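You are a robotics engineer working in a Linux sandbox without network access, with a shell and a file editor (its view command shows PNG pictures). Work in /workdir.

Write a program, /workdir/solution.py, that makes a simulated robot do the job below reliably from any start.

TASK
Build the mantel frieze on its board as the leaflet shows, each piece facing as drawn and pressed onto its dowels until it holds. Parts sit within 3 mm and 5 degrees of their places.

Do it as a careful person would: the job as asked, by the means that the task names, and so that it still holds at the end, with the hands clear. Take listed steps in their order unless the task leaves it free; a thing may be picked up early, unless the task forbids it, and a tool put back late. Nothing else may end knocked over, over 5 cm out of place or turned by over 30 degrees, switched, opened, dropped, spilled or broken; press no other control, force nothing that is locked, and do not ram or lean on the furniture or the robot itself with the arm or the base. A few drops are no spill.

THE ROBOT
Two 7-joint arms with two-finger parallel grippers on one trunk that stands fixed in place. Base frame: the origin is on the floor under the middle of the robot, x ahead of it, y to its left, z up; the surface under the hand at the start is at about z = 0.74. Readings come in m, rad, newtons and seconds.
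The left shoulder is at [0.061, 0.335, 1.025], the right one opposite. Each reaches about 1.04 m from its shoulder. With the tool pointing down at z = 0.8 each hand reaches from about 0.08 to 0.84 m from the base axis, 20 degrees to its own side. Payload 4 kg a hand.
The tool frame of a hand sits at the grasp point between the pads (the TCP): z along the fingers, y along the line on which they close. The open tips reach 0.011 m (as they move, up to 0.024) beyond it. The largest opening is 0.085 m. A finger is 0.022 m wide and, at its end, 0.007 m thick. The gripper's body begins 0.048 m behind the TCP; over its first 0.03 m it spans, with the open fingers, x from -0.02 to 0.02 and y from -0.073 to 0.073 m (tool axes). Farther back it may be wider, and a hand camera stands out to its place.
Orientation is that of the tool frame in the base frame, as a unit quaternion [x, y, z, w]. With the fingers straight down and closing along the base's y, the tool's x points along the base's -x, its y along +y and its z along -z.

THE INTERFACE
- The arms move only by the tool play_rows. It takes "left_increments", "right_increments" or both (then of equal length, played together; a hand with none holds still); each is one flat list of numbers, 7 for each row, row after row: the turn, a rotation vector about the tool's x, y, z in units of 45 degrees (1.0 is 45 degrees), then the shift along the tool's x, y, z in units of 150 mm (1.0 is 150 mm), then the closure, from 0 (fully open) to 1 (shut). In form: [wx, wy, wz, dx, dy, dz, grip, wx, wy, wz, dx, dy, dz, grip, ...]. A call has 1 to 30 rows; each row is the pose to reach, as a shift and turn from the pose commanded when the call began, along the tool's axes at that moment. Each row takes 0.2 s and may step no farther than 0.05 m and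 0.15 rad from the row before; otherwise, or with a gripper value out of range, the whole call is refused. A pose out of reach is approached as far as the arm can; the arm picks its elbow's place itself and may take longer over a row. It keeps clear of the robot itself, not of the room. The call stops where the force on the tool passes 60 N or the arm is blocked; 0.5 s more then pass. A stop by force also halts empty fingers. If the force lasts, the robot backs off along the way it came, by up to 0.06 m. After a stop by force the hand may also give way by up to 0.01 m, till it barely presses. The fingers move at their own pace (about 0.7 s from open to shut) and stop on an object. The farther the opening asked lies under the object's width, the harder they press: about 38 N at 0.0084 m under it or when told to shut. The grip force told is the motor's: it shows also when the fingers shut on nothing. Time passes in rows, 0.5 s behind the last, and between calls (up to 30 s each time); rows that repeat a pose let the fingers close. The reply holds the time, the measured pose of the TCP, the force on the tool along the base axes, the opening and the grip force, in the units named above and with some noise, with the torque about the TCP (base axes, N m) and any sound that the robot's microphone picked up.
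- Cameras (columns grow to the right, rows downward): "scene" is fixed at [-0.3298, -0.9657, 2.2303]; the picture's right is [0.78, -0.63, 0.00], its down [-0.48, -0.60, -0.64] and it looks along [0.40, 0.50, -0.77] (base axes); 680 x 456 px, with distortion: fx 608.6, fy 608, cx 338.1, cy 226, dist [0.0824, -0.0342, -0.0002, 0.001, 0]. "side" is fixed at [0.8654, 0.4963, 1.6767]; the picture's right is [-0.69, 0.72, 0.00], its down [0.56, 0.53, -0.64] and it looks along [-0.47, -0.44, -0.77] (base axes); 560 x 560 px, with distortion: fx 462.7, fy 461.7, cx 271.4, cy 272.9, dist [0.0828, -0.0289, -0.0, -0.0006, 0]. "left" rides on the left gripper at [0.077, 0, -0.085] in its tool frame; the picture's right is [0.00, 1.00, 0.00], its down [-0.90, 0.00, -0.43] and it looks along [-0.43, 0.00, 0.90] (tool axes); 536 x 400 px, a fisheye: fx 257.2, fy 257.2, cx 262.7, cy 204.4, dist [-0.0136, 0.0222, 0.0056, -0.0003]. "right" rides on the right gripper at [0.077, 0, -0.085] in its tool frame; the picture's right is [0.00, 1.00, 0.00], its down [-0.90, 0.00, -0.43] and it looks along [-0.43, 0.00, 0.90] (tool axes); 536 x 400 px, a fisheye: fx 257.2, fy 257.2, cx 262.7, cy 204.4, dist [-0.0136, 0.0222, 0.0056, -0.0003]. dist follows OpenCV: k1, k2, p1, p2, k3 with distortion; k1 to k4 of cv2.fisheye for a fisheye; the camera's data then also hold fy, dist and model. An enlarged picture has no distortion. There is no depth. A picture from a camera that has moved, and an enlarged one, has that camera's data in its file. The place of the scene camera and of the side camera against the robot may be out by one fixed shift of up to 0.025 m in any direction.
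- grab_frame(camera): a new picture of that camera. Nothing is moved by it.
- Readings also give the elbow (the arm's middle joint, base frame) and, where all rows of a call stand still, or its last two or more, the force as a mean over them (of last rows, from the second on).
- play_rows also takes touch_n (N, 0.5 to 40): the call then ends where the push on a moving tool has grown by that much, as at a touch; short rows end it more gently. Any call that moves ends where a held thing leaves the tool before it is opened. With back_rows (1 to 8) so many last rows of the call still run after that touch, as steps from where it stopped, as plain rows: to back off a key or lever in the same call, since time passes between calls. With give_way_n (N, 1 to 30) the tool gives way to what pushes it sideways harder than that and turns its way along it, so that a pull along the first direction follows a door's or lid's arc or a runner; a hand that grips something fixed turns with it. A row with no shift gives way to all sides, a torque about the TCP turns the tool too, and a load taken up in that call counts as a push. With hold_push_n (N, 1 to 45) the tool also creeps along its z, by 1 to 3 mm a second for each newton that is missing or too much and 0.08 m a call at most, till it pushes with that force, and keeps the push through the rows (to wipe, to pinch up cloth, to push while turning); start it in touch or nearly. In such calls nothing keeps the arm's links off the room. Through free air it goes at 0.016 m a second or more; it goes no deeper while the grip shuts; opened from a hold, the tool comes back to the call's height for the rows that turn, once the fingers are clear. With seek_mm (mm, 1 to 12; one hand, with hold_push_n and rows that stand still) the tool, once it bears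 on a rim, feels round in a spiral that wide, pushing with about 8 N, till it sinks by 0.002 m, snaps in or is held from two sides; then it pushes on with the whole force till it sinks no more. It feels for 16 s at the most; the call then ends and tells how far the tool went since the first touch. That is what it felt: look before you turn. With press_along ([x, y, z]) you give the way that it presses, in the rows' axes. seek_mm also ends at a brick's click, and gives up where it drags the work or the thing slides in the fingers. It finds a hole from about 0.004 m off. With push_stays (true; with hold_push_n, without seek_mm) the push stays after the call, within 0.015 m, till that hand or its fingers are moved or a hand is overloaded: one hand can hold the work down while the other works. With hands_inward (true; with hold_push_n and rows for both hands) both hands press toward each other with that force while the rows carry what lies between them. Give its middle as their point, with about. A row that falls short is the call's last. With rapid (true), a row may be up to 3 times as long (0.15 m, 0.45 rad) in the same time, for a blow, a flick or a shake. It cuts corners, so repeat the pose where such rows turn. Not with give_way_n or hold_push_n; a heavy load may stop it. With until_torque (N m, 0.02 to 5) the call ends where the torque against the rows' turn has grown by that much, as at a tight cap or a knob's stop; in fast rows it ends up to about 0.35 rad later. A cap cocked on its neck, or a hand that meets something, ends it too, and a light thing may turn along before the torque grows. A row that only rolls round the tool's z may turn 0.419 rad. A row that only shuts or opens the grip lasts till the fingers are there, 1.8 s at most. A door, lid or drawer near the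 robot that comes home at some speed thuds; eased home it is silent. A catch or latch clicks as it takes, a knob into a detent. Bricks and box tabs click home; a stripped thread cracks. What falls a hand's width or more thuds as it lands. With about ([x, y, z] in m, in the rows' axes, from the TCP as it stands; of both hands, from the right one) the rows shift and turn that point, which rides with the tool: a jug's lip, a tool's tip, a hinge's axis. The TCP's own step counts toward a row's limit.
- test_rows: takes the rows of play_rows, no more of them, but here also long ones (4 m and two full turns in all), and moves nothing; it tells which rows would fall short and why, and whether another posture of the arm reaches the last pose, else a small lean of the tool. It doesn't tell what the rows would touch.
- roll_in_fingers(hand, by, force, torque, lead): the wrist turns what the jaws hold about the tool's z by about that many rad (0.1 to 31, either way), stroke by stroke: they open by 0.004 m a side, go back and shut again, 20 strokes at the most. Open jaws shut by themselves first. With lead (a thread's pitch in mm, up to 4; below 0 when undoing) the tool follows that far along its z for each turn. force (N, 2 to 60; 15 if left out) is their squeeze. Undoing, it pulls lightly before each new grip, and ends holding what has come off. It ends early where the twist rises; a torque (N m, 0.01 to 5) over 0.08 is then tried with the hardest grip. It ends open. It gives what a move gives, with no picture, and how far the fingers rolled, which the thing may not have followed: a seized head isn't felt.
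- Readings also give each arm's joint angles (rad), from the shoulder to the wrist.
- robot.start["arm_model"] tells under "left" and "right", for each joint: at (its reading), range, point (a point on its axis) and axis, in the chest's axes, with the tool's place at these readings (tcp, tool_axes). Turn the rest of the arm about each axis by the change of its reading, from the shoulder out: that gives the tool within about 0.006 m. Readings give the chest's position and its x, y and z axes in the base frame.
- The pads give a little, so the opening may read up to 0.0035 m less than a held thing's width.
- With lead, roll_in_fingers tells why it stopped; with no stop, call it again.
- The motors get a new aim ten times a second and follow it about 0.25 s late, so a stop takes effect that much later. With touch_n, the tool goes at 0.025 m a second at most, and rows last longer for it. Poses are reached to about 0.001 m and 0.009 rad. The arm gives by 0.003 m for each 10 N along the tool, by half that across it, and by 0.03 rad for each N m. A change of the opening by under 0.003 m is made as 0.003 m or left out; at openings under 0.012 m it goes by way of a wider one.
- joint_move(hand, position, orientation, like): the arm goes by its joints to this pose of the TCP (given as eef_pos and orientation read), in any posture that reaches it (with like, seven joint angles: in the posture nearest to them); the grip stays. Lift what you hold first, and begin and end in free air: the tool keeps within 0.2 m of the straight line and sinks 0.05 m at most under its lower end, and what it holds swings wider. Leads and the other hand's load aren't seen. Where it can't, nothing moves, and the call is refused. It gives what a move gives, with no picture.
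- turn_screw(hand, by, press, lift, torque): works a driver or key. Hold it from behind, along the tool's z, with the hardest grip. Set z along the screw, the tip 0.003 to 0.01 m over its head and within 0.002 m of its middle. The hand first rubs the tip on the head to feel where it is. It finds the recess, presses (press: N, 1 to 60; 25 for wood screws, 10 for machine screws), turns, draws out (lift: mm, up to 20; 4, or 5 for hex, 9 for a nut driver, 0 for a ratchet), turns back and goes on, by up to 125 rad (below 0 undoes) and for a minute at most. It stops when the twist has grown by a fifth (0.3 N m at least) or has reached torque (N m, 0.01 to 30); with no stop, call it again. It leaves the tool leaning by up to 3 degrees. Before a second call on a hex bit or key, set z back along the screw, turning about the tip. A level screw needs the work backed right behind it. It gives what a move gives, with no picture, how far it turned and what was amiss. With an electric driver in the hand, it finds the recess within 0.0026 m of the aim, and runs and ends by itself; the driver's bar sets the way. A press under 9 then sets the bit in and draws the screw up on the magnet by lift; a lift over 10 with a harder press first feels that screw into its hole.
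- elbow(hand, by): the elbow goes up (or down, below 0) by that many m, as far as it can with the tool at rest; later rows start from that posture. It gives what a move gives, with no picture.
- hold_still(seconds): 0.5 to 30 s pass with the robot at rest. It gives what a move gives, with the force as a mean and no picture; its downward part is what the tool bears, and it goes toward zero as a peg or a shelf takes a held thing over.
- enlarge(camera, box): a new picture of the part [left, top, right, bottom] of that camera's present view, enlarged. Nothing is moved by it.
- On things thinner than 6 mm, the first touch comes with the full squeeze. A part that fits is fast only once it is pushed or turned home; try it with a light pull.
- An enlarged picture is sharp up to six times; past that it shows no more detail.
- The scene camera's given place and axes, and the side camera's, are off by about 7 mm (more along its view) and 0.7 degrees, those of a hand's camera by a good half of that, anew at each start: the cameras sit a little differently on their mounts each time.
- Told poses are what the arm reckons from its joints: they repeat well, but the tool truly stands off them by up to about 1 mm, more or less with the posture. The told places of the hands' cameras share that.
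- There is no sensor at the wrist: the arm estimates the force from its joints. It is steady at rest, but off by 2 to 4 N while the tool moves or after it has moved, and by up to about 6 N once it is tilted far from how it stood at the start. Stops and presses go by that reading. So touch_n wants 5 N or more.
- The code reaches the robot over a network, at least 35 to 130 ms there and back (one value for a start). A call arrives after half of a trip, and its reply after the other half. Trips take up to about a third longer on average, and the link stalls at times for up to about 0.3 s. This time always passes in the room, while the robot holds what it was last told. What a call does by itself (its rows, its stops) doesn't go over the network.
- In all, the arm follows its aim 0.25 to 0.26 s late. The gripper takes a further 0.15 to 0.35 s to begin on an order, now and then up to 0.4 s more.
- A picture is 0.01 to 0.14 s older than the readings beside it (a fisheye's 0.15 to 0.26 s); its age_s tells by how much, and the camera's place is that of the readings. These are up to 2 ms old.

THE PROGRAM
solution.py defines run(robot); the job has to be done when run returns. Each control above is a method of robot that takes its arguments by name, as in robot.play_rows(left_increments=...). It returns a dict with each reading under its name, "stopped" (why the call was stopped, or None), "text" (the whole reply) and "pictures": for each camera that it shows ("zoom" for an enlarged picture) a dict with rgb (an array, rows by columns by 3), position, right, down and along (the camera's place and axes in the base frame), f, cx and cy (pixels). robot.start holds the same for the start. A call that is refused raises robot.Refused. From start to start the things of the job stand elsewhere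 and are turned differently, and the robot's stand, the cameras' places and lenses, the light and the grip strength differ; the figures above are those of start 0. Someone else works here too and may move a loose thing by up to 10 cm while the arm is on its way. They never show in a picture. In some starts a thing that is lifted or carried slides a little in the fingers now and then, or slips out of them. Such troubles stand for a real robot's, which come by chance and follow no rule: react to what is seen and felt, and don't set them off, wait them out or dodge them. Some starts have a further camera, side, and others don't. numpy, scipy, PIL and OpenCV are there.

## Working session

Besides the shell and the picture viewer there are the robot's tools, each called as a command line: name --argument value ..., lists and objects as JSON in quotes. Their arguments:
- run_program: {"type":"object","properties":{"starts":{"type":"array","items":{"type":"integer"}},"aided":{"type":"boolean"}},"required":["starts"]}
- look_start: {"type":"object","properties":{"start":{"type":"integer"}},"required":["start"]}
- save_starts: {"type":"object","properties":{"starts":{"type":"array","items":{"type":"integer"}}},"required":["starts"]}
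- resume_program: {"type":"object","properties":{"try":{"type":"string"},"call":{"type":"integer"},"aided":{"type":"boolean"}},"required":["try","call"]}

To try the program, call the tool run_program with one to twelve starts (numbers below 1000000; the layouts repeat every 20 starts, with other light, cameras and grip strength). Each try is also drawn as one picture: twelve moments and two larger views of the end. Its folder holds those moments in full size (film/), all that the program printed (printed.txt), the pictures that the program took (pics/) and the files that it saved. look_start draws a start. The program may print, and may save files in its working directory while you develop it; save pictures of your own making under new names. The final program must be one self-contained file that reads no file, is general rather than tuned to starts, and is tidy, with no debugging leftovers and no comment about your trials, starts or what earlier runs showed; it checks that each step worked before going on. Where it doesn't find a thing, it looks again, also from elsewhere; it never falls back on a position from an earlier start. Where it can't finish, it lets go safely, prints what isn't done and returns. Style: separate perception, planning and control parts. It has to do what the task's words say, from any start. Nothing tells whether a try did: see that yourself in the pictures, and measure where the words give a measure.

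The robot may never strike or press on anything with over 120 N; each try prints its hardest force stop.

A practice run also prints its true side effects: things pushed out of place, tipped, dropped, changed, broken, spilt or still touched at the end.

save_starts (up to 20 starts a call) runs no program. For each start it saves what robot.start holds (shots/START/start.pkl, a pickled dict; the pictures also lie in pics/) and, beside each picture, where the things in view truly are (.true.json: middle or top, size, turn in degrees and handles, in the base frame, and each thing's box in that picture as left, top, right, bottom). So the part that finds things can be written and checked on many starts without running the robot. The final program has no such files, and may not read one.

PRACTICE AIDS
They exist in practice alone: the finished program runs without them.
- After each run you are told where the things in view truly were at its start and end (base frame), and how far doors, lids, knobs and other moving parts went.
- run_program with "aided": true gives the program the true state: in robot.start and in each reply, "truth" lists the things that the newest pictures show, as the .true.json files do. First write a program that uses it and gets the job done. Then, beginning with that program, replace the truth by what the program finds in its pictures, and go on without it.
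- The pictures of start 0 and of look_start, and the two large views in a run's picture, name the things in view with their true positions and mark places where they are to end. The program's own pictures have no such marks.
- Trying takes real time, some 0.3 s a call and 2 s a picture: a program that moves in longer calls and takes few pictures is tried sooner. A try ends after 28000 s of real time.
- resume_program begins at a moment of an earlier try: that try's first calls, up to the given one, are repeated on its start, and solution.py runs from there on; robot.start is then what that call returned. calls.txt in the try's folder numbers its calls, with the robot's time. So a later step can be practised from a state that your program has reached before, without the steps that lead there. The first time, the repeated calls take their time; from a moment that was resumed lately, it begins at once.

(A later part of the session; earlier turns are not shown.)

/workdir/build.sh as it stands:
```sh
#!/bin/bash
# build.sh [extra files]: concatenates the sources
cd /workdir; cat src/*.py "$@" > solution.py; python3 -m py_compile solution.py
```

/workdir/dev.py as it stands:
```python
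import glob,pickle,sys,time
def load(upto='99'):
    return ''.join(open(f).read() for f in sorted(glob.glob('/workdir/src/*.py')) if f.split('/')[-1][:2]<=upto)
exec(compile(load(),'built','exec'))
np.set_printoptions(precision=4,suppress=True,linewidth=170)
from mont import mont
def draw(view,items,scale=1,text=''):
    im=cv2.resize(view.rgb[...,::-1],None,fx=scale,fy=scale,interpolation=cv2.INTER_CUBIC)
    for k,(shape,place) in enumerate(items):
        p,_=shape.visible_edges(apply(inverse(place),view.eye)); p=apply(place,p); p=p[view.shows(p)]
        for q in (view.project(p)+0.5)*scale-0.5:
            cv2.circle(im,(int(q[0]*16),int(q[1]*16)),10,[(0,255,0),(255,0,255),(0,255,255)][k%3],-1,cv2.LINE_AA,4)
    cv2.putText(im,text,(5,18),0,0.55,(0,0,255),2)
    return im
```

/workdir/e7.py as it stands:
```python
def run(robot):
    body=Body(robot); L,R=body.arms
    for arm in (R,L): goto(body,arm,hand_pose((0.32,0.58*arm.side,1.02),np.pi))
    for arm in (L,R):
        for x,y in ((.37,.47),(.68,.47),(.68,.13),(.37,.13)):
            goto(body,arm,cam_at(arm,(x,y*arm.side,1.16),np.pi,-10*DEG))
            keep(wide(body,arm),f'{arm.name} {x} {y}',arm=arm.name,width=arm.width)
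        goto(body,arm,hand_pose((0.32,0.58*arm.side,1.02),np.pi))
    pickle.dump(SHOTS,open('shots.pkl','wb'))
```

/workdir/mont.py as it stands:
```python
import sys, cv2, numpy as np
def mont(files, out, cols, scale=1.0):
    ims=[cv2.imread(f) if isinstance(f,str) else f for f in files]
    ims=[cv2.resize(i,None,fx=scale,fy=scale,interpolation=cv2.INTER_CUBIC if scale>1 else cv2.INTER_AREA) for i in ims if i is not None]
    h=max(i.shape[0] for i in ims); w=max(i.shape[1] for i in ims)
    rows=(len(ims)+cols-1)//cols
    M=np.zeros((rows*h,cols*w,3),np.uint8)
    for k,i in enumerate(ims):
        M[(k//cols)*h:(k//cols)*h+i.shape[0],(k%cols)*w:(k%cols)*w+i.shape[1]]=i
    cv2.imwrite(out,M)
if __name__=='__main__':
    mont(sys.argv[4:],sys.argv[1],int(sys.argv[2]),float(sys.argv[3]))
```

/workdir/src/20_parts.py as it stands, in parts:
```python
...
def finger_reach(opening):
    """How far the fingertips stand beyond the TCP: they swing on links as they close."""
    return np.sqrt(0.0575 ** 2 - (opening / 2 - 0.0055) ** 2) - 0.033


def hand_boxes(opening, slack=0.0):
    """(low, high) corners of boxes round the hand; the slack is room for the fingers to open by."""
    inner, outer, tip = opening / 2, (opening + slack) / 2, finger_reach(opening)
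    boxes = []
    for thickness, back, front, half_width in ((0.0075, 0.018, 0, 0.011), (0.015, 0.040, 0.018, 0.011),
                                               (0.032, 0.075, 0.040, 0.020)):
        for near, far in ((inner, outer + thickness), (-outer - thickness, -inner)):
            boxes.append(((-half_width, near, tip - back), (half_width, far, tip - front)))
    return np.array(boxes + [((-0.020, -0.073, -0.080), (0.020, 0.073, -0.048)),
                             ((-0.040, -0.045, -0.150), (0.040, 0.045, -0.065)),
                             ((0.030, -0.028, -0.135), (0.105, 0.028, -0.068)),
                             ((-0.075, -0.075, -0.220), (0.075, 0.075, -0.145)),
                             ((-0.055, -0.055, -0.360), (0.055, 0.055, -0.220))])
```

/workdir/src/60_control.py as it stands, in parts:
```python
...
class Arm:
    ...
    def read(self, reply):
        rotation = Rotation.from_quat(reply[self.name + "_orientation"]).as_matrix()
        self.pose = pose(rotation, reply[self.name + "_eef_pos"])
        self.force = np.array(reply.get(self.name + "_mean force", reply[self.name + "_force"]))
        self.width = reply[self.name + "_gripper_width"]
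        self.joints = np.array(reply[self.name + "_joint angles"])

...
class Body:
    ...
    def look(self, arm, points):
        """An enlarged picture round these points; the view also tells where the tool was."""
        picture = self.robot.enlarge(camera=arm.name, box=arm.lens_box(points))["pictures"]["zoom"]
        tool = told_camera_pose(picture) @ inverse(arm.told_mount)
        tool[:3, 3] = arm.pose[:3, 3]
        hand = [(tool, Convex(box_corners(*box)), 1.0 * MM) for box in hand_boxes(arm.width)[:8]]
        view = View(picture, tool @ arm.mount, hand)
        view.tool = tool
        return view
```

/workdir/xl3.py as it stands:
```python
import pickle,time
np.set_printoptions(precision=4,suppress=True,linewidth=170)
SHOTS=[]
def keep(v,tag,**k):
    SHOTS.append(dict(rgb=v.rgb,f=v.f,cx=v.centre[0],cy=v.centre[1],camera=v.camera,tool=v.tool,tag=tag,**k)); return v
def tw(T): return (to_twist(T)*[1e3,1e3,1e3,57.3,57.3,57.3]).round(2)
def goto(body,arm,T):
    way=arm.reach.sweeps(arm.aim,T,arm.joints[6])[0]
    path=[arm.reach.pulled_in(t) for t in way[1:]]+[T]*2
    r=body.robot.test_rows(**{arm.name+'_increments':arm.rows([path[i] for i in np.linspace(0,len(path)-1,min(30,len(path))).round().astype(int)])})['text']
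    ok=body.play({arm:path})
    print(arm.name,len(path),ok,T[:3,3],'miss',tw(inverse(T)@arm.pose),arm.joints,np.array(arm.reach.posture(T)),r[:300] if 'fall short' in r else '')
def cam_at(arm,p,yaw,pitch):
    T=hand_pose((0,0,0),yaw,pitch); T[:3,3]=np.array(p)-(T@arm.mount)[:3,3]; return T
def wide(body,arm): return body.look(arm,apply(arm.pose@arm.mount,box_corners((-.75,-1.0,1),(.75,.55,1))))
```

View /workdir/v/a.png

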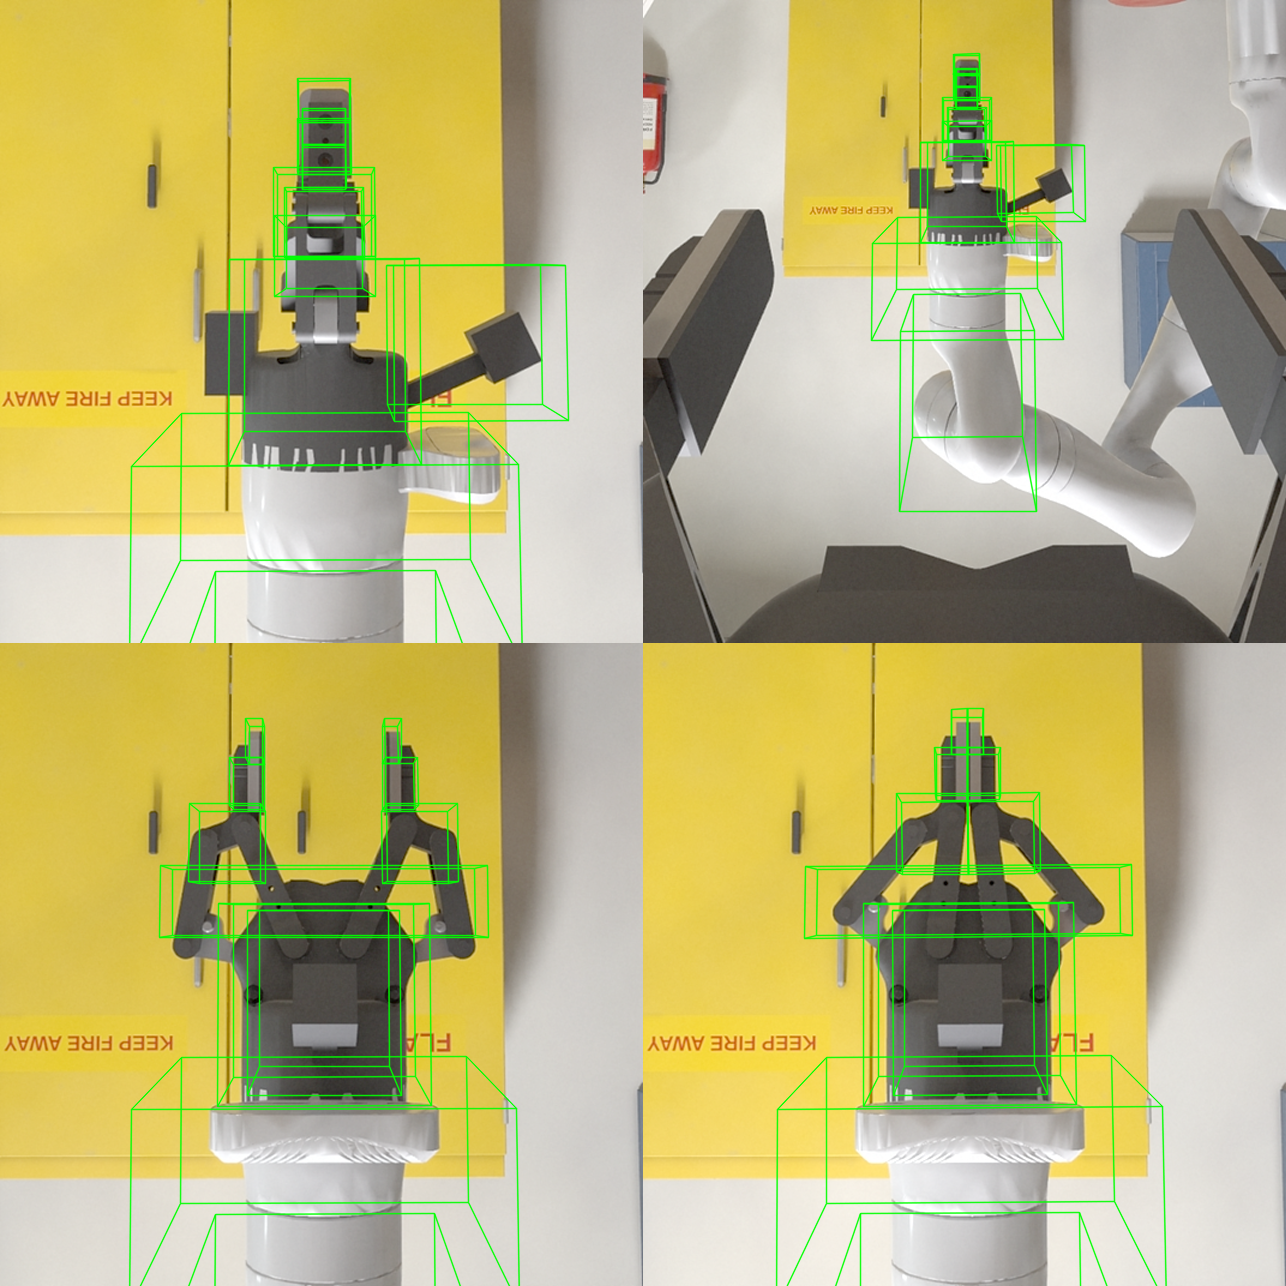

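```bash
cd /workdir && python3 - <<'EOF'
s=open('src/20_parts.py').read()
i=s.index('def hand_boxes')
s=s[:i]+'''def hand_boxes(opening, slack=0.0):
    """(low, high) corners of boxes round the hand; the slack is room for the fingers to open by."""
    inner, outer, tip = opening / 2, (opening + slack) / 2, finger_reach(opening)
    fingers = [((-half_width, near, tip - back), (half_width, far, tip - front))
               for thickness, front, back, half_width in ((0.0072, 0, 0.007, 0.011),
                                                          (0.0145, 0.007, 0.038, 0.011),
                                                          (0.0400, 0.038, 0.073, 0.019))
               for near, far in ((inner, outer + thickness), (-outer - thickness, -inner))]
    return np.array(fingers + [((-0.020, -0.073, -0.110), (0.020, 0.073, -0.048)),      # links
                               ((-0.040, -0.042, -0.250), (0.040, 0.042, -0.105)),      # body
                               ((-0.057, -0.018, -0.130), (-0.035, 0.018, -0.087)),     # plug
                               ((0.040, -0.015, -0.130), (0.100, 0.015, -0.090)),       # camera
                               ((0.035, -0.049, -0.182), (0.088, 0.049, -0.146)),       # bracket
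                               ((-0.052, -0.052, -0.360), (0.052, 0.052, -0.250))])     # wrist


'''
open('src/20_parts.py','w').write(s)
s=open('xl3.py').read()
s=s.replace("    r=body.robot.test_rows","    #r=body.robot.test_rows").replace("    print(arm.name,len(path)","    if not ok: print(arm.name,len(path)").replace(",r[:300] if 'fall short' in r else ''","")
open('xl3.py','w').write(s)
EOF
sed -i 's/hand_boxes(arm.width)\[:8\]/hand_boxes(arm.width)[:7]/' src/60_control.py
./build.sh xl3.py e7.py
```

```text
(no output)
```

run_program --starts '[1,2,3,4,5,6,7,8,9,10]'

```text
start 1: the program ran to its end; ended at 42 s after 22 calls; force stops 0; side effects: none; picture: runs/014_start1/film.png
truly, at the start (base frame, m): grooved block middle [0.501, 0.645, 0.748], turned -91.0 degrees; grooved block middle [0.55, 0.392, 0.748], turned -90.0 degrees; grooved block middle [0.738, 0.544, 0.748], turned 102.0 degrees; grooved block middle [0.745, 0.384, 0.748], turned -132.0 degrees; round rosette middle [0.409, 0.365, 0.747], turned 1.0 degrees; round rosette middle [0.654, 0.441, 0.747], turned -125.0 degrees; round rosette middle [0.6, 0.576, 0.747], turned 9.0 degrees; dark flat band middle [0.36, 0.075, 0.751], turned -89.0 degrees; toothed strip middle [0.581, -0.319, 0.748], turned 64.0 degrees; toothed strip middle [0.7, -0.191, 0.748], turned -123.0 degrees; toothed strip middle [0.427, -0.397, 0.748], turned -28.0 degrees; toothed strip middle [0.631, -0.171, 0.748], turned 6.0 degrees; rounded moulding middle [0.408, 0.08, 0.753], turned -91.0 degrees; tall block middle [0.574, -0.157, 0.747], turned -105.0 degrees; tall block middle [0.511, -0.21, 0.747], turned 176.0 degrees; tall block middle [0.503, -0.365, 0.747], turned 48.0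 degrees
truly, at the end (base frame, m): grooved block middle [0.501, 0.645, 0.748], turned -91.0 degrees; grooved block middle [0.55, 0.392, 0.748], turned -90.0 degrees; grooved block middle [0.738, 0.544, 0.748], turned 102.0 degrees; grooved block middle [0.745, 0.384, 0.748], turned -132.0 degrees; round rosette middle [0.409, 0.365, 0.747], turned 1.0 degrees; round rosette middle [0.654, 0.441, 0.747], turned -125.0 degrees; round rosette middle [0.6, 0.576, 0.747], turned 9.0 degrees; dark flat band middle [0.36, 0.075, 0.751], turned -89.0 degrees; toothed strip middle [0.581, -0.319, 0.748], turned 64.0 degrees; toothed strip middle [0.7, -0.191, 0.748], turned -123.0 degrees; toothed strip middle [0.427, -0.397, 0.748], turned -28.0 degrees; toothed strip middle [0.631, -0.171, 0.748], turned 6.0 degrees; rounded moulding middle [0.408, 0.08, 0.753], turned -91.0 degrees; tall block middle [0.574, -0.157, 0.747], turned -105.0 degrees; tall block middle [0.511, -0.21, 0.747], turned 176.0 degrees; tall block middle [0.503, -0.365, 0.747], turned 48.0 degrees

start 2: the program ran to its end; ended at 42 s after 22 calls; force stops 0; side effects: none; picture: runs/014_start2/film.png
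truly, at the start (base frame, m): grooved block middle [0.692, 0.363, 0.748], turned -139.0 degrees; grooved block middle [0.546, 0.347, 0.748], turned -10.0 degrees; grooved block middle [0.453, 0.288, 0.748], turned -7.0 degrees; grooved block middle [0.642, 0.472, 0.748], turned 165.0 degrees; round rosette middle [0.373, 0.219, 0.747], turned 49.0 degrees; round rosette middle [0.391, 0.413, 0.747], turned 83.0 degrees; round rosette middle [0.634, 0.225, 0.747], turned 132.0 degrees; dark flat band middle [0.323, -0.085, 0.751], turned -91.0 degrees; toothed strip middle [0.625, -0.543, 0.748], turned -124.0 degrees; toothed strip middle [0.356, -0.415, 0.748], turned 88.0 degrees; toothed strip middle [0.314, -0.432, 0.748], turned 88.0 degrees; toothed strip middle [0.741, -0.343, 0.748], turned 142.0 degrees; rounded moulding middle [0.366, -0.05, 0.753], turned -90.0 degrees; tall block middle [0.497, -0.477, 0.747], turned 38.0 degrees; tall block middle [0.424, -0.366, 0.747], turned 152.0 degrees; tall block middle [0.394, -0.493, 0.747], turned 76.0 degrees
truly, at the end (base frame, m): grooved block middle [0.692, 0.363, 0.748], turned -139.0 degrees; grooved block middle [0.546, 0.347, 0.748], turned -10.0 degrees; grooved block middle [0.453, 0.288, 0.748], turned -7.0 degrees; grooved block middle [0.642, 0.472, 0.748], turned 165.0 degrees; round rosette middle [0.373, 0.219, 0.747], turned 49.0 degrees; round rosette middle [0.391, 0.413, 0.747], turned 83.0 degrees; round rosette middle [0.634, 0.225, 0.747], turned 132.0 degrees; dark flat band middle [0.323, -0.085, 0.751], turned -91.0 degrees; toothed strip middle [0.625, -0.543, 0.748], turned -124.0 degrees; toothed strip middle [0.356, -0.415, 0.748], turned 88.0 degrees; toothed strip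 middle [0.314, -0.432, 0.748], turned 88.0 degrees; toothed strip middle [0.741, -0.343, 0.748], turned 142.0 degrees; rounded moulding middle [0.366, -0.05, 0.753], turned -90.0 degrees; tall block middle [0.497, -0.477, 0.747], turned 38.0 degrees; tall block middle [0.424, -0.366, 0.747], turned 152.0 degrees; tall block middle [0.394, -0.493, 0.747], turned 76.0 degrees

start 3: the program ran to its end; ended at 43 s after 22 calls; force stops 0; side effects: none; picture: runs/014_start3/film.png
truly, at the start (base frame, m): grooved block middle [0.594, 0.531, 0.748], turned 18.0 degrees; grooved block middle [0.371, 0.387, 0.748], turned 169.0 degrees; grooved block middle [0.487, 0.384, 0.748], turned -69.0 degrees; grooved block middle [0.704, 0.41, 0.748], turned -107.0 degrees; round rosette middle [0.291, 0.392, 0.747], turned -36.0 degrees; round rosette middle [0.438, 0.586, 0.747], turned 177.0 degrees; round rosette middle [0.358, 0.517, 0.747], turned 130.0 degrees; dark flat band middle [0.26, 0.061, 0.751], turned -90.0 degrees; toothed strip middle [0.632, -0.219, 0.748], turned -41.0 degrees; toothed strip middle [0.244, -0.187, 0.748], turned 179.0 degrees; toothed strip middle [0.264, -0.293, 0.748], turned -177.0 degrees; toothed strip middle [0.557, -0.407, 0.748], turned 96.0 degrees; rounded moulding middle [0.302, 0.026, 0.753], turned -90.0 degrees; tall block middle [0.442, -0.279, 0.747], turned -125.0 degrees; tall block middle [0.351, -0.276, 0.747], turned 174.0 degrees; tall block middle [0.348, -0.361, 0.747], turned 138.0 degrees
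truly, at the end (base frame, m): grooved block middle [0.594, 0.531, 0.748], turned 18.0 degrees; grooved block middle [0.371, 0.387, 0.748], turned 169.0 degrees; grooved block middle [0.487, 0.384, 0.748], turned -69.0 degrees; grooved block middle [0.704, 0.41, 0.748], turned -107.0 degrees; round rosette middle [0.291, 0.392, 0.747], turned -36.0 degrees; round rosette middle [0.438, 0.586, 0.747], turned 177.0 degrees; round rosette middle [0.358, 0.517, 0.747], turned 130.0 degrees; dark flat band middle [0.26, 0.061, 0.751], turned -90.0 degrees; toothed strip middle [0.632, -0.219, 0.748], turned -41.0 degrees; toothed strip middle [0.244, -0.187, 0.748], turned 179.0 degrees; toothed strip middle [0.264, -0.293, 0.748], turned -177.0 degrees; toothed strip middle [0.557, -0.407, 0.748], turned 96.0 degrees; rounded moulding middle [0.302, 0.026, 0.753], turned -90.0 degrees; tall block middle [0.442, -0.279, 0.747], turned -125.0 degrees; tall block middle [0.351, -0.276, 0.747], turned 174.0 degrees; tall block middle [0.348, -0.361, 0.747], turned 138.0 degrees

start 4: the program ran to its end; ended at 42 s after 22 calls; force stops 0; side effects: none; picture: runs/014_start4/film.png
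truly, at the start (base frame, m): grooved block middle [0.343, 0.519, 0.748], turned 97.0 degrees; grooved block middle [0.445, 0.338, 0.748], turned -151.0 degrees; grooved block middle [0.463, 0.498, 0.748], turned 151.0 degrees; grooved block middle [0.689, 0.289, 0.748], turned -66.0 degrees; round rosette middle [0.332, 0.282, 0.747], turned 106.0 degrees; round rosette middle [0.559, 0.33, 0.747], turned 1.0 degrees; round rosette middle [0.634, 0.453, 0.747], turned -140.0 degrees; dark flat band middle [0.306, 0.012, 0.751], turned -87.0 degrees; toothed strip middle [0.387, -0.387, 0.748], turned 137.0 degrees; toothed strip middle [0.566, -0.321, 0.748], turned 69.0 degrees; toothed strip middle [0.366, -0.501, 0.748], turned -167.0 degrees; toothed strip middle [0.667, -0.296, 0.748], turned -27.0 degrees; rounded moulding middle [0.363, -0.001, 0.753], turned -90.0 degrees; tall block middle [0.481, -0.356, 0.747], turned -144.0 degrees; tall block middle [0.356, -0.306, 0.747], turned 105.0 degrees; tall block middle [0.573, -0.447, 0.747], turned 60.0 degrees
truly, at the end (base frame, m): grooved block middle [0.343, 0.519, 0.748], turned 97.0 degrees; grooved block middle [0.445, 0.338, 0.748], turned -151.0 degrees; grooved block middle [0.463, 0.498, 0.748], turned 151.0 degrees; grooved block middle [0.689, 0.289, 0.748], turned -66.0 degrees; round rosette middle [0.332, 0.282, 0.747], turned 106.0 degrees; round rosette middle [0.559, 0.33, 0.747], turned 1.0 degrees; round rosette middle [0.634, 0.453, 0.747], turned -140.0 degrees; dark flat band middle [0.306, 0.012, 0.751], turned -87.0 degrees; toothed strip middle [0.387, -0.387, 0.748], turned 137.0 degrees; toothed strip middle [0.566, -0.321, 0.748], turned 69.0 degrees; toothed strip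 middle [0.366, -0.501, 0.748], turned -167.0 degrees; toothed strip middle [0.667, -0.296, 0.748], turned -27.0 degrees; rounded moulding middle [0.363, -0.001, 0.753], turned -90.0 degrees; tall block middle [0.481, -0.356, 0.747], turned -144.0 degrees; tall block middle [0.356, -0.306, 0.747], turned 105.0 degrees; tall block middle [0.573, -0.447, 0.747], turned 60.0 degrees

start 5: the program ran to its end; ended at 44 s after 22 calls; force stops 0; side effects: none; picture: runs/014_start5/film.png
truly, at the start (base frame, m): grooved block middle [0.747, 0.282, 0.748], turned -104.0 degrees; grooved block middle [0.397, 0.438, 0.748], turned 137.0 degrees; grooved block middle [0.44, 0.294, 0.748], turned -109.0 degrees; grooved block middle [0.547, 0.474, 0.748], turned 141.0 degrees; round rosette middle [0.283, 0.28, 0.747], turned -55.0 degrees; round rosette middle [0.3, 0.365, 0.747], turned 135.0 degrees; round rosette middle [0.707, 0.4, 0.747], turned 140.0 degrees; dark flat band middle [0.332, -0.018, 0.751], turned -90.0 degrees; toothed strip middle [0.375, -0.262, 0.748], turned 103.0 degrees; toothed strip middle [0.509, -0.332, 0.748], turned -89.0 degrees; toothed strip middle [0.562, -0.365, 0.748], turned 167.0 degrees; toothed strip middle [0.414, -0.497, 0.748], turned -168.0 degrees; rounded moulding middle [0.366, 0.0, 0.753], turned -90.0 degrees; tall block middle [0.488, -0.474, 0.747], turned -69.0 degrees; tall block middle [0.334, -0.336, 0.747], turned 133.0 degrees; tall block middle [0.718, -0.4, 0.747], turned 177.0 degrees
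truly, at the end (base frame, m): grooved block middle [0.747, 0.282, 0.748], turned -104.0 degrees; grooved block middle [0.397, 0.438, 0.748], turned 137.0 degrees; grooved block middle [0.44, 0.294, 0.748], turned -109.0 degrees; grooved block middle [0.547, 0.474, 0.748], turned 141.0 degrees; round rosette middle [0.283, 0.28, 0.747], turned -55.0 degrees; round rosette middle [0.3, 0.365, 0.747], turned 135.0 degrees; round rosette middle [0.707, 0.4, 0.747], turned 140.0 degrees; dark flat band middle [0.332, -0.018, 0.751], turned -90.0 degrees; toothed strip middle [0.375, -0.262, 0.748], turned 103.0 degrees; toothed strip middle [0.509, -0.332, 0.748], turned -89.0 degrees; toothed strip middle [0.562, -0.365, 0.748], turned 167.0 degrees; toothed strip middle [0.414, -0.497, 0.748], turned -168.0 degrees; rounded moulding middle [0.366, 0.0, 0.753], turned -90.0 degrees; tall block middle [0.488, -0.474, 0.747], turned -69.0 degrees; tall block middle [0.334, -0.336, 0.747], turned 133.0 degrees; tall block middle [0.718, -0.4, 0.747], turned 177.0 degrees

start 6: the program ran to its end; ended at 43 s after 22 calls; force stops 0; side effects: none; picture: runs/014_start6/film.png
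truly, at the start (base frame, m): grooved block middle [0.528, 0.33, 0.748], turned -139.0 degrees; grooved block middle [0.648, 0.505, 0.748], turned 135.0 degrees; grooved block middle [0.809, 0.377, 0.748], turned -166.0 degrees; grooved block middle [0.705, 0.317, 0.748], turned 173.0 degrees; round rosette middle [0.619, 0.293, 0.747], turned -11.0 degrees; round rosette middle [0.811, 0.468, 0.747], turned 114.0 degrees; round rosette middle [0.547, 0.467, 0.747], turned -111.0 degrees; dark flat band middle [0.454, 0.006, 0.751], turned -93.0 degrees; toothed strip middle [0.507, -0.426, 0.748], turned -173.0 degrees; toothed strip middle [0.876, -0.381, 0.748], turned -19.0 degrees; toothed strip middle [0.699, -0.305, 0.748], turned 57.0 degrees; toothed strip middle [0.478, -0.381, 0.748], turned -169.0 degrees; rounded moulding middle [0.503, 0.021, 0.753], turned -91.0 degrees; tall block middle [0.619, -0.394, 0.747], turned 152.0 degrees; tall block middle [0.832, -0.287, 0.747], turned -102.0 degrees; tall block middle [0.495, -0.313, 0.747], turned -9.0 degrees
truly, at the end (base frame, m): grooved block middle [0.528, 0.33, 0.748], turned -139.0 degrees; grooved block middle [0.648, 0.505, 0.748], turned 135.0 degrees; grooved block middle [0.809, 0.377, 0.748], turned -166.0 degrees; grooved block middle [0.705, 0.317, 0.748], turned 173.0 degrees; round rosette middle [0.619, 0.293, 0.747], turned -11.0 degrees; round rosette middle [0.811, 0.468, 0.747], turned 114.0 degrees; round rosette middle [0.547, 0.467, 0.747], turned -111.0 degrees; dark flat band middle [0.454, 0.006, 0.751], turned -93.0 degrees; toothed strip middle [0.507, -0.426, 0.748], turned -173.0 degrees; toothed strip middle [0.876, -0.381, 0.748], turned -19.0 degrees; toothed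 strip middle [0.699, -0.305, 0.748], turned 57.0 degrees; toothed strip middle [0.478, -0.381, 0.748], turned -169.0 degrees; rounded moulding middle [0.503, 0.021, 0.753], turned -91.0 degrees; tall block middle [0.619, -0.394, 0.747], turned 152.0 degrees; tall block middle [0.832, -0.287, 0.747], turned -102.0 degrees; tall block middle [0.495, -0.313, 0.747], turned -9.0 degrees

start 7: the program ran to its end; ended at 44 s after 22 calls; force stops 0; side effects: none; picture: runs/014_start7/film.png
truly, at the start (base frame, m): grooved block middle [0.484, 0.317, 0.748], turned 136.0 degrees; grooved block middle [0.624, 0.32, 0.748], turned 17.0 degrees; grooved block middle [0.573, 0.432, 0.748], turned -154.0 degrees; grooved block middle [0.286, 0.494, 0.748], turned 154.0 degrees; round rosette middle [0.286, 0.344, 0.747], turned 163.0 degrees; round rosette middle [0.401, 0.451, 0.747], turned 132.0 degrees; round rosette middle [0.398, 0.343, 0.747], turned -77.0 degrees; dark flat band middle [0.261, -0.025, 0.751], turned -90.0 degrees; toothed strip middle [0.421, -0.438, 0.748], turned 19.0 degrees; toothed strip middle [0.479, -0.296, 0.748], turned 22.0 degrees; toothed strip middle [0.572, -0.419, 0.748], turned 15.0 degrees; toothed strip middle [0.407, -0.297, 0.748], turned -118.0 degrees; rounded moulding middle [0.314, -0.032, 0.753], turned -90.0 degrees; tall block middle [0.34, -0.342, 0.747], turned -103.0 degrees; tall block middle [0.714, -0.309, 0.747], turned -19.0 degrees; tall block middle [0.589, -0.29, 0.747], turned -6.0 degrees
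truly, at the end (base frame, m): grooved block middle [0.484, 0.317, 0.748], turned 136.0 degrees; grooved block middle [0.624, 0.32, 0.748], turned 17.0 degrees; grooved block middle [0.573, 0.432, 0.748], turned -154.0 degrees; grooved block middle [0.286, 0.494, 0.748], turned 154.0 degrees; round rosette middle [0.286, 0.344, 0.747], turned 163.0 degrees; round rosette middle [0.401, 0.451, 0.747], turned 132.0 degrees; round rosette middle [0.398, 0.343, 0.747], turned -77.0 degrees; dark flat band middle [0.261, -0.025, 0.751], turned -90.0 degrees; toothed strip middle [0.421, -0.438, 0.748], turned 19.0 degrees; toothed strip middle [0.479, -0.296, 0.748], turned 22.0 degrees; toothed strip middle [0.572, -0.419, 0.748], turned 15.0 degrees; toothed strip middle [0.407, -0.297, 0.748], turned -118.0 degrees; rounded moulding middle [0.314, -0.032, 0.753], turned -90.0 degrees; tall block middle [0.34, -0.342, 0.747], turned -103.0 degrees; tall block middle [0.714, -0.309, 0.747], turned -19.0 degrees; tall block middle [0.589, -0.29, 0.747], turned -6.0 degrees

start 8: the program ran to its end; ended at 43 s after 22 calls; force stops 0; side effects: none; picture: runs/014_start8/film.png
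truly, at the start (base frame, m): grooved block middle [0.595, 0.401, 0.748], turned -24.0 degrees; grooved block middle [0.429, 0.41, 0.748], turned -48.0 degrees; grooved block middle [0.65, 0.495, 0.748], turned 106.0 degrees; grooved block middle [0.709, 0.393, 0.748], turned -57.0 degrees; round rosette middle [0.484, 0.613, 0.747], turned -94.0 degrees; round rosette middle [0.408, 0.598, 0.747], turned 118.0 degrees; round rosette middle [0.754, 0.612, 0.747], turned 84.0 degrees; dark flat band middle [0.422, 0.104, 0.751], turned -91.0 degrees; toothed strip middle [0.494, -0.249, 0.748], turned -139.0 degrees; toothed strip middle [0.426, -0.301, 0.748], turned 177.0 degrees; toothed strip middle [0.523, -0.339, 0.748], turned 139.0 degrees; toothed strip middle [0.689, -0.213, 0.748], turned -145.0 degrees; rounded moulding middle [0.464, 0.102, 0.753], turned -92.0 degrees; tall block middle [0.614, -0.343, 0.747], turned 3.0 degrees; tall block middle [0.867, -0.1, 0.747], turned 167.0 degrees; tall block middle [0.559, -0.178, 0.747], turned -72.0 degrees
truly, at the end (base frame, m): grooved block middle [0.595, 0.401, 0.748], turned -24.0 degrees; grooved block middle [0.429, 0.41, 0.748], turned -48.0 degrees; grooved block middle [0.65, 0.495, 0.748], turned 106.0 degrees; grooved block middle [0.709, 0.393, 0.748], turned -57.0 degrees; round rosette middle [0.484, 0.613, 0.747], turned -94.0 degrees; round rosette middle [0.408, 0.598, 0.747], turned 118.0 degrees; round rosette middle [0.754, 0.612, 0.747], turned 84.0 degrees; dark flat band middle [0.422, 0.104, 0.751], turned -91.0 degrees; toothed strip middle [0.494, -0.249, 0.748], turned -139.0 degrees; toothed strip middle [0.426, -0.301, 0.748], turned 177.0 degrees; toothed strip middle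 [0.523, -0.339, 0.748], turned 139.0 degrees; toothed strip middle [0.689, -0.213, 0.748], turned -145.0 degrees; rounded moulding middle [0.464, 0.102, 0.753], turned -92.0 degrees; tall block middle [0.614, -0.343, 0.747], turned 3.0 degrees; tall block middle [0.867, -0.1, 0.747], turned 167.0 degrees; tall block middle [0.559, -0.178, 0.747], turned -72.0 degrees

start 9: the program ran to its end; ended at 43 s after 22 calls; force stops 0; side effects: none; picture: runs/014_start9/film.png
truly, at the start (base frame, m): grooved block middle [0.595, 0.34, 0.748], turned 112.0 degrees; grooved block middle [0.583, 0.433, 0.748], turned 143.0 degrees; grooved block middle [0.413, 0.421, 0.748], turned -8.0 degrees; grooved block middle [0.689, 0.473, 0.748], turned -14.0 degrees; round rosette middle [0.333, 0.374, 0.747], turned -123.0 degrees; round rosette middle [0.438, 0.547, 0.747], turned 95.0 degrees; round rosette middle [0.333, 0.551, 0.747], turned 125.0 degrees; dark flat band middle [0.329, 0.05, 0.751], turned -88.0 degrees; toothed strip middle [0.404, -0.35, 0.748], turned 116.0 degrees; toothed strip middle [0.62, -0.365, 0.748], turned -88.0 degrees; toothed strip middle [0.505, -0.342, 0.748], turned 119.0 degrees; toothed strip middle [0.306, -0.304, 0.748], turned 22.0 degrees; rounded moulding middle [0.378, 0.066, 0.753], turned -90.0 degrees; tall block middle [0.444, -0.248, 0.747], turned -90.0 degrees; tall block middle [0.636, -0.264, 0.747], turned 90.0 degrees; tall block middle [0.351, -0.23, 0.747], turned 72.0 degrees
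truly, at the end (base frame, m): grooved block middle [0.595, 0.34, 0.748], turned 112.0 degrees; grooved block middle [0.583, 0.433, 0.748], turned 143.0 degrees; grooved block middle [0.413, 0.421, 0.748], turned -8.0 degrees; grooved block middle [0.689, 0.473, 0.748], turned -14.0 degrees; round rosette middle [0.333, 0.374, 0.747], turned -123.0 degrees; round rosette middle [0.438, 0.547, 0.747], turned 95.0 degrees; round rosette middle [0.333, 0.551, 0.747], turned 125.0 degrees; dark flat band middle [0.329, 0.05, 0.751], turned -88.0 degrees; toothed strip middle [0.404, -0.35, 0.748], turned 116.0 degrees; toothed strip middle [0.62, -0.365, 0.748], turned -88.0 degrees; toothed strip middle [0.505, -0.342, 0.748], turned 119.0 degrees; toothed strip middle [0.306, -0.304, 0.748], turned 22.0 degrees; rounded moulding middle [0.378, 0.066, 0.753], turned -90.0 degrees; tall block middle [0.444, -0.248, 0.747], turned -90.0 degrees; tall block middle [0.636, -0.264, 0.747], turned 90.0 degrees; tall block middle [0.351, -0.23, 0.747], turned 72.0 degrees

start 10: the program ran to its end; ended at 43 s after 22 calls; force stops 0; side effects: none; picture: runs/014_start10/film.png
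truly, at the start (base frame, m): grooved block middle [0.798, 0.355, 0.748], turned 97.0 degrees; grooved block middle [0.462, 0.475, 0.748], turned -83.0 degrees; grooved block middle [0.601, 0.29, 0.748], turned -65.0 degrees; grooved block middle [0.735, 0.253, 0.748], turned 56.0 degrees; round rosette middle [0.473, 0.255, 0.747], turned -31.0 degrees; round rosette middle [0.495, 0.367, 0.747], turned 47.0 degrees; round rosette middle [0.65, 0.458, 0.747], turned -85.0 degrees; dark flat band middle [0.41, -0.04, 0.751], turned -88.0 degrees; toothed strip middle [0.835, -0.316, 0.748], turned 95.0 degrees; toothed strip middle [0.663, -0.459, 0.748], turned 174.0 degrees; toothed strip middle [0.439, -0.363, 0.748], turned 88.0 degrees; toothed strip middle [0.501, -0.455, 0.748], turned 127.0 degrees; rounded moulding middle [0.456, -0.103, 0.753], turned -91.0 degrees; tall block middle [0.668, -0.385, 0.747], turned -3.0 degrees; tall block middle [0.516, -0.322, 0.747], turned -44.0 degrees; tall block middle [0.58, -0.411, 0.747], turned 133.0 degrees
truly, at the end (base frame, m): grooved block middle [0.798, 0.355, 0.748], turned 97.0 degrees; grooved block middle [0.462, 0.475, 0.748], turned -83.0 degrees; grooved block middle [0.601, 0.29, 0.748], turned -65.0 degrees; grooved block middle [0.735, 0.253, 0.748], turned 56.0 degrees; round rosette middle [0.473, 0.255, 0.747], turned -31.0 degrees; round rosette middle [0.495, 0.367, 0.747], turned 47.0 degrees; round rosette middle [0.65, 0.458, 0.747], turned -85.0 degrees; dark flat band middle [0.41, -0.04, 0.751], turned -88.0 degrees; toothed strip middle [0.835, -0.316, 0.748], turned 95.0 degrees; toothed strip middle [0.663, -0.459, 0.748], turned 174.0 degrees; toothed strip middle [0.439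, -0.363, 0.748], turned 88.0 degrees; toothed strip middle [0.501, -0.455, 0.748], turned 127.0 degrees; rounded moulding middle [0.456, -0.103, 0.753], turned -91.0 degrees; tall block middle [0.668, -0.385, 0.747], turned -3.0 degrees; tall block middle [0.516, -0.322, 0.747], turned -44.0 degrees; tall block middle [0.58, -0.411, 0.747], turned 133.0 degrees
```

```bash
cd /workdir && mkdir -p data && cp runs/011_start0/shots.pkl data/s0.pkl && for i in 1 2 3 4 5 6 7 8 9 10; do cp runs/014_start$i/shots.pkl data/s$i.pkl; done && cat > t1.py <<'EOF'
from dev import *
ims=[]
for s in (1,3,6,8,10):
    S=pickle.load(open(f'data/s{s}.pkl','rb'))
    for i in (2,3,6,5):
        im=S[i]['rgb']; f=cv2.GaussianBlur(im.astype(np.float32),(0,0),.8)
        w=np.log((f[...,0]+8)/(f[...,2]+8)); t=np.percentile(w,10); t=np.median(w[abs(w-t)<.15])
        if i in(2,6): print(s,i,round(float(t),2),end='; ')
        c=cv2.applyColorMap(np.clip((w-t+.1)/1.6*255,0,255).astype(np.uint8),cv2.COLORMAP_TURBO)
        ims.append(c if i in(3,5) else im[...,::-1])
mont(ims,'v/a.png',4,0.55)
EOF
python3 t1.py
```

```text
1 2 -0.17; 1 6 -0.14; 3 2 -0.2; 3 6 -0.19; 6 2 -0.29; 6 6 -0.26; 8 2 -0.24; 8 6 -0.23; 10 2 -0.19; 10 6 -0.2; 
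```

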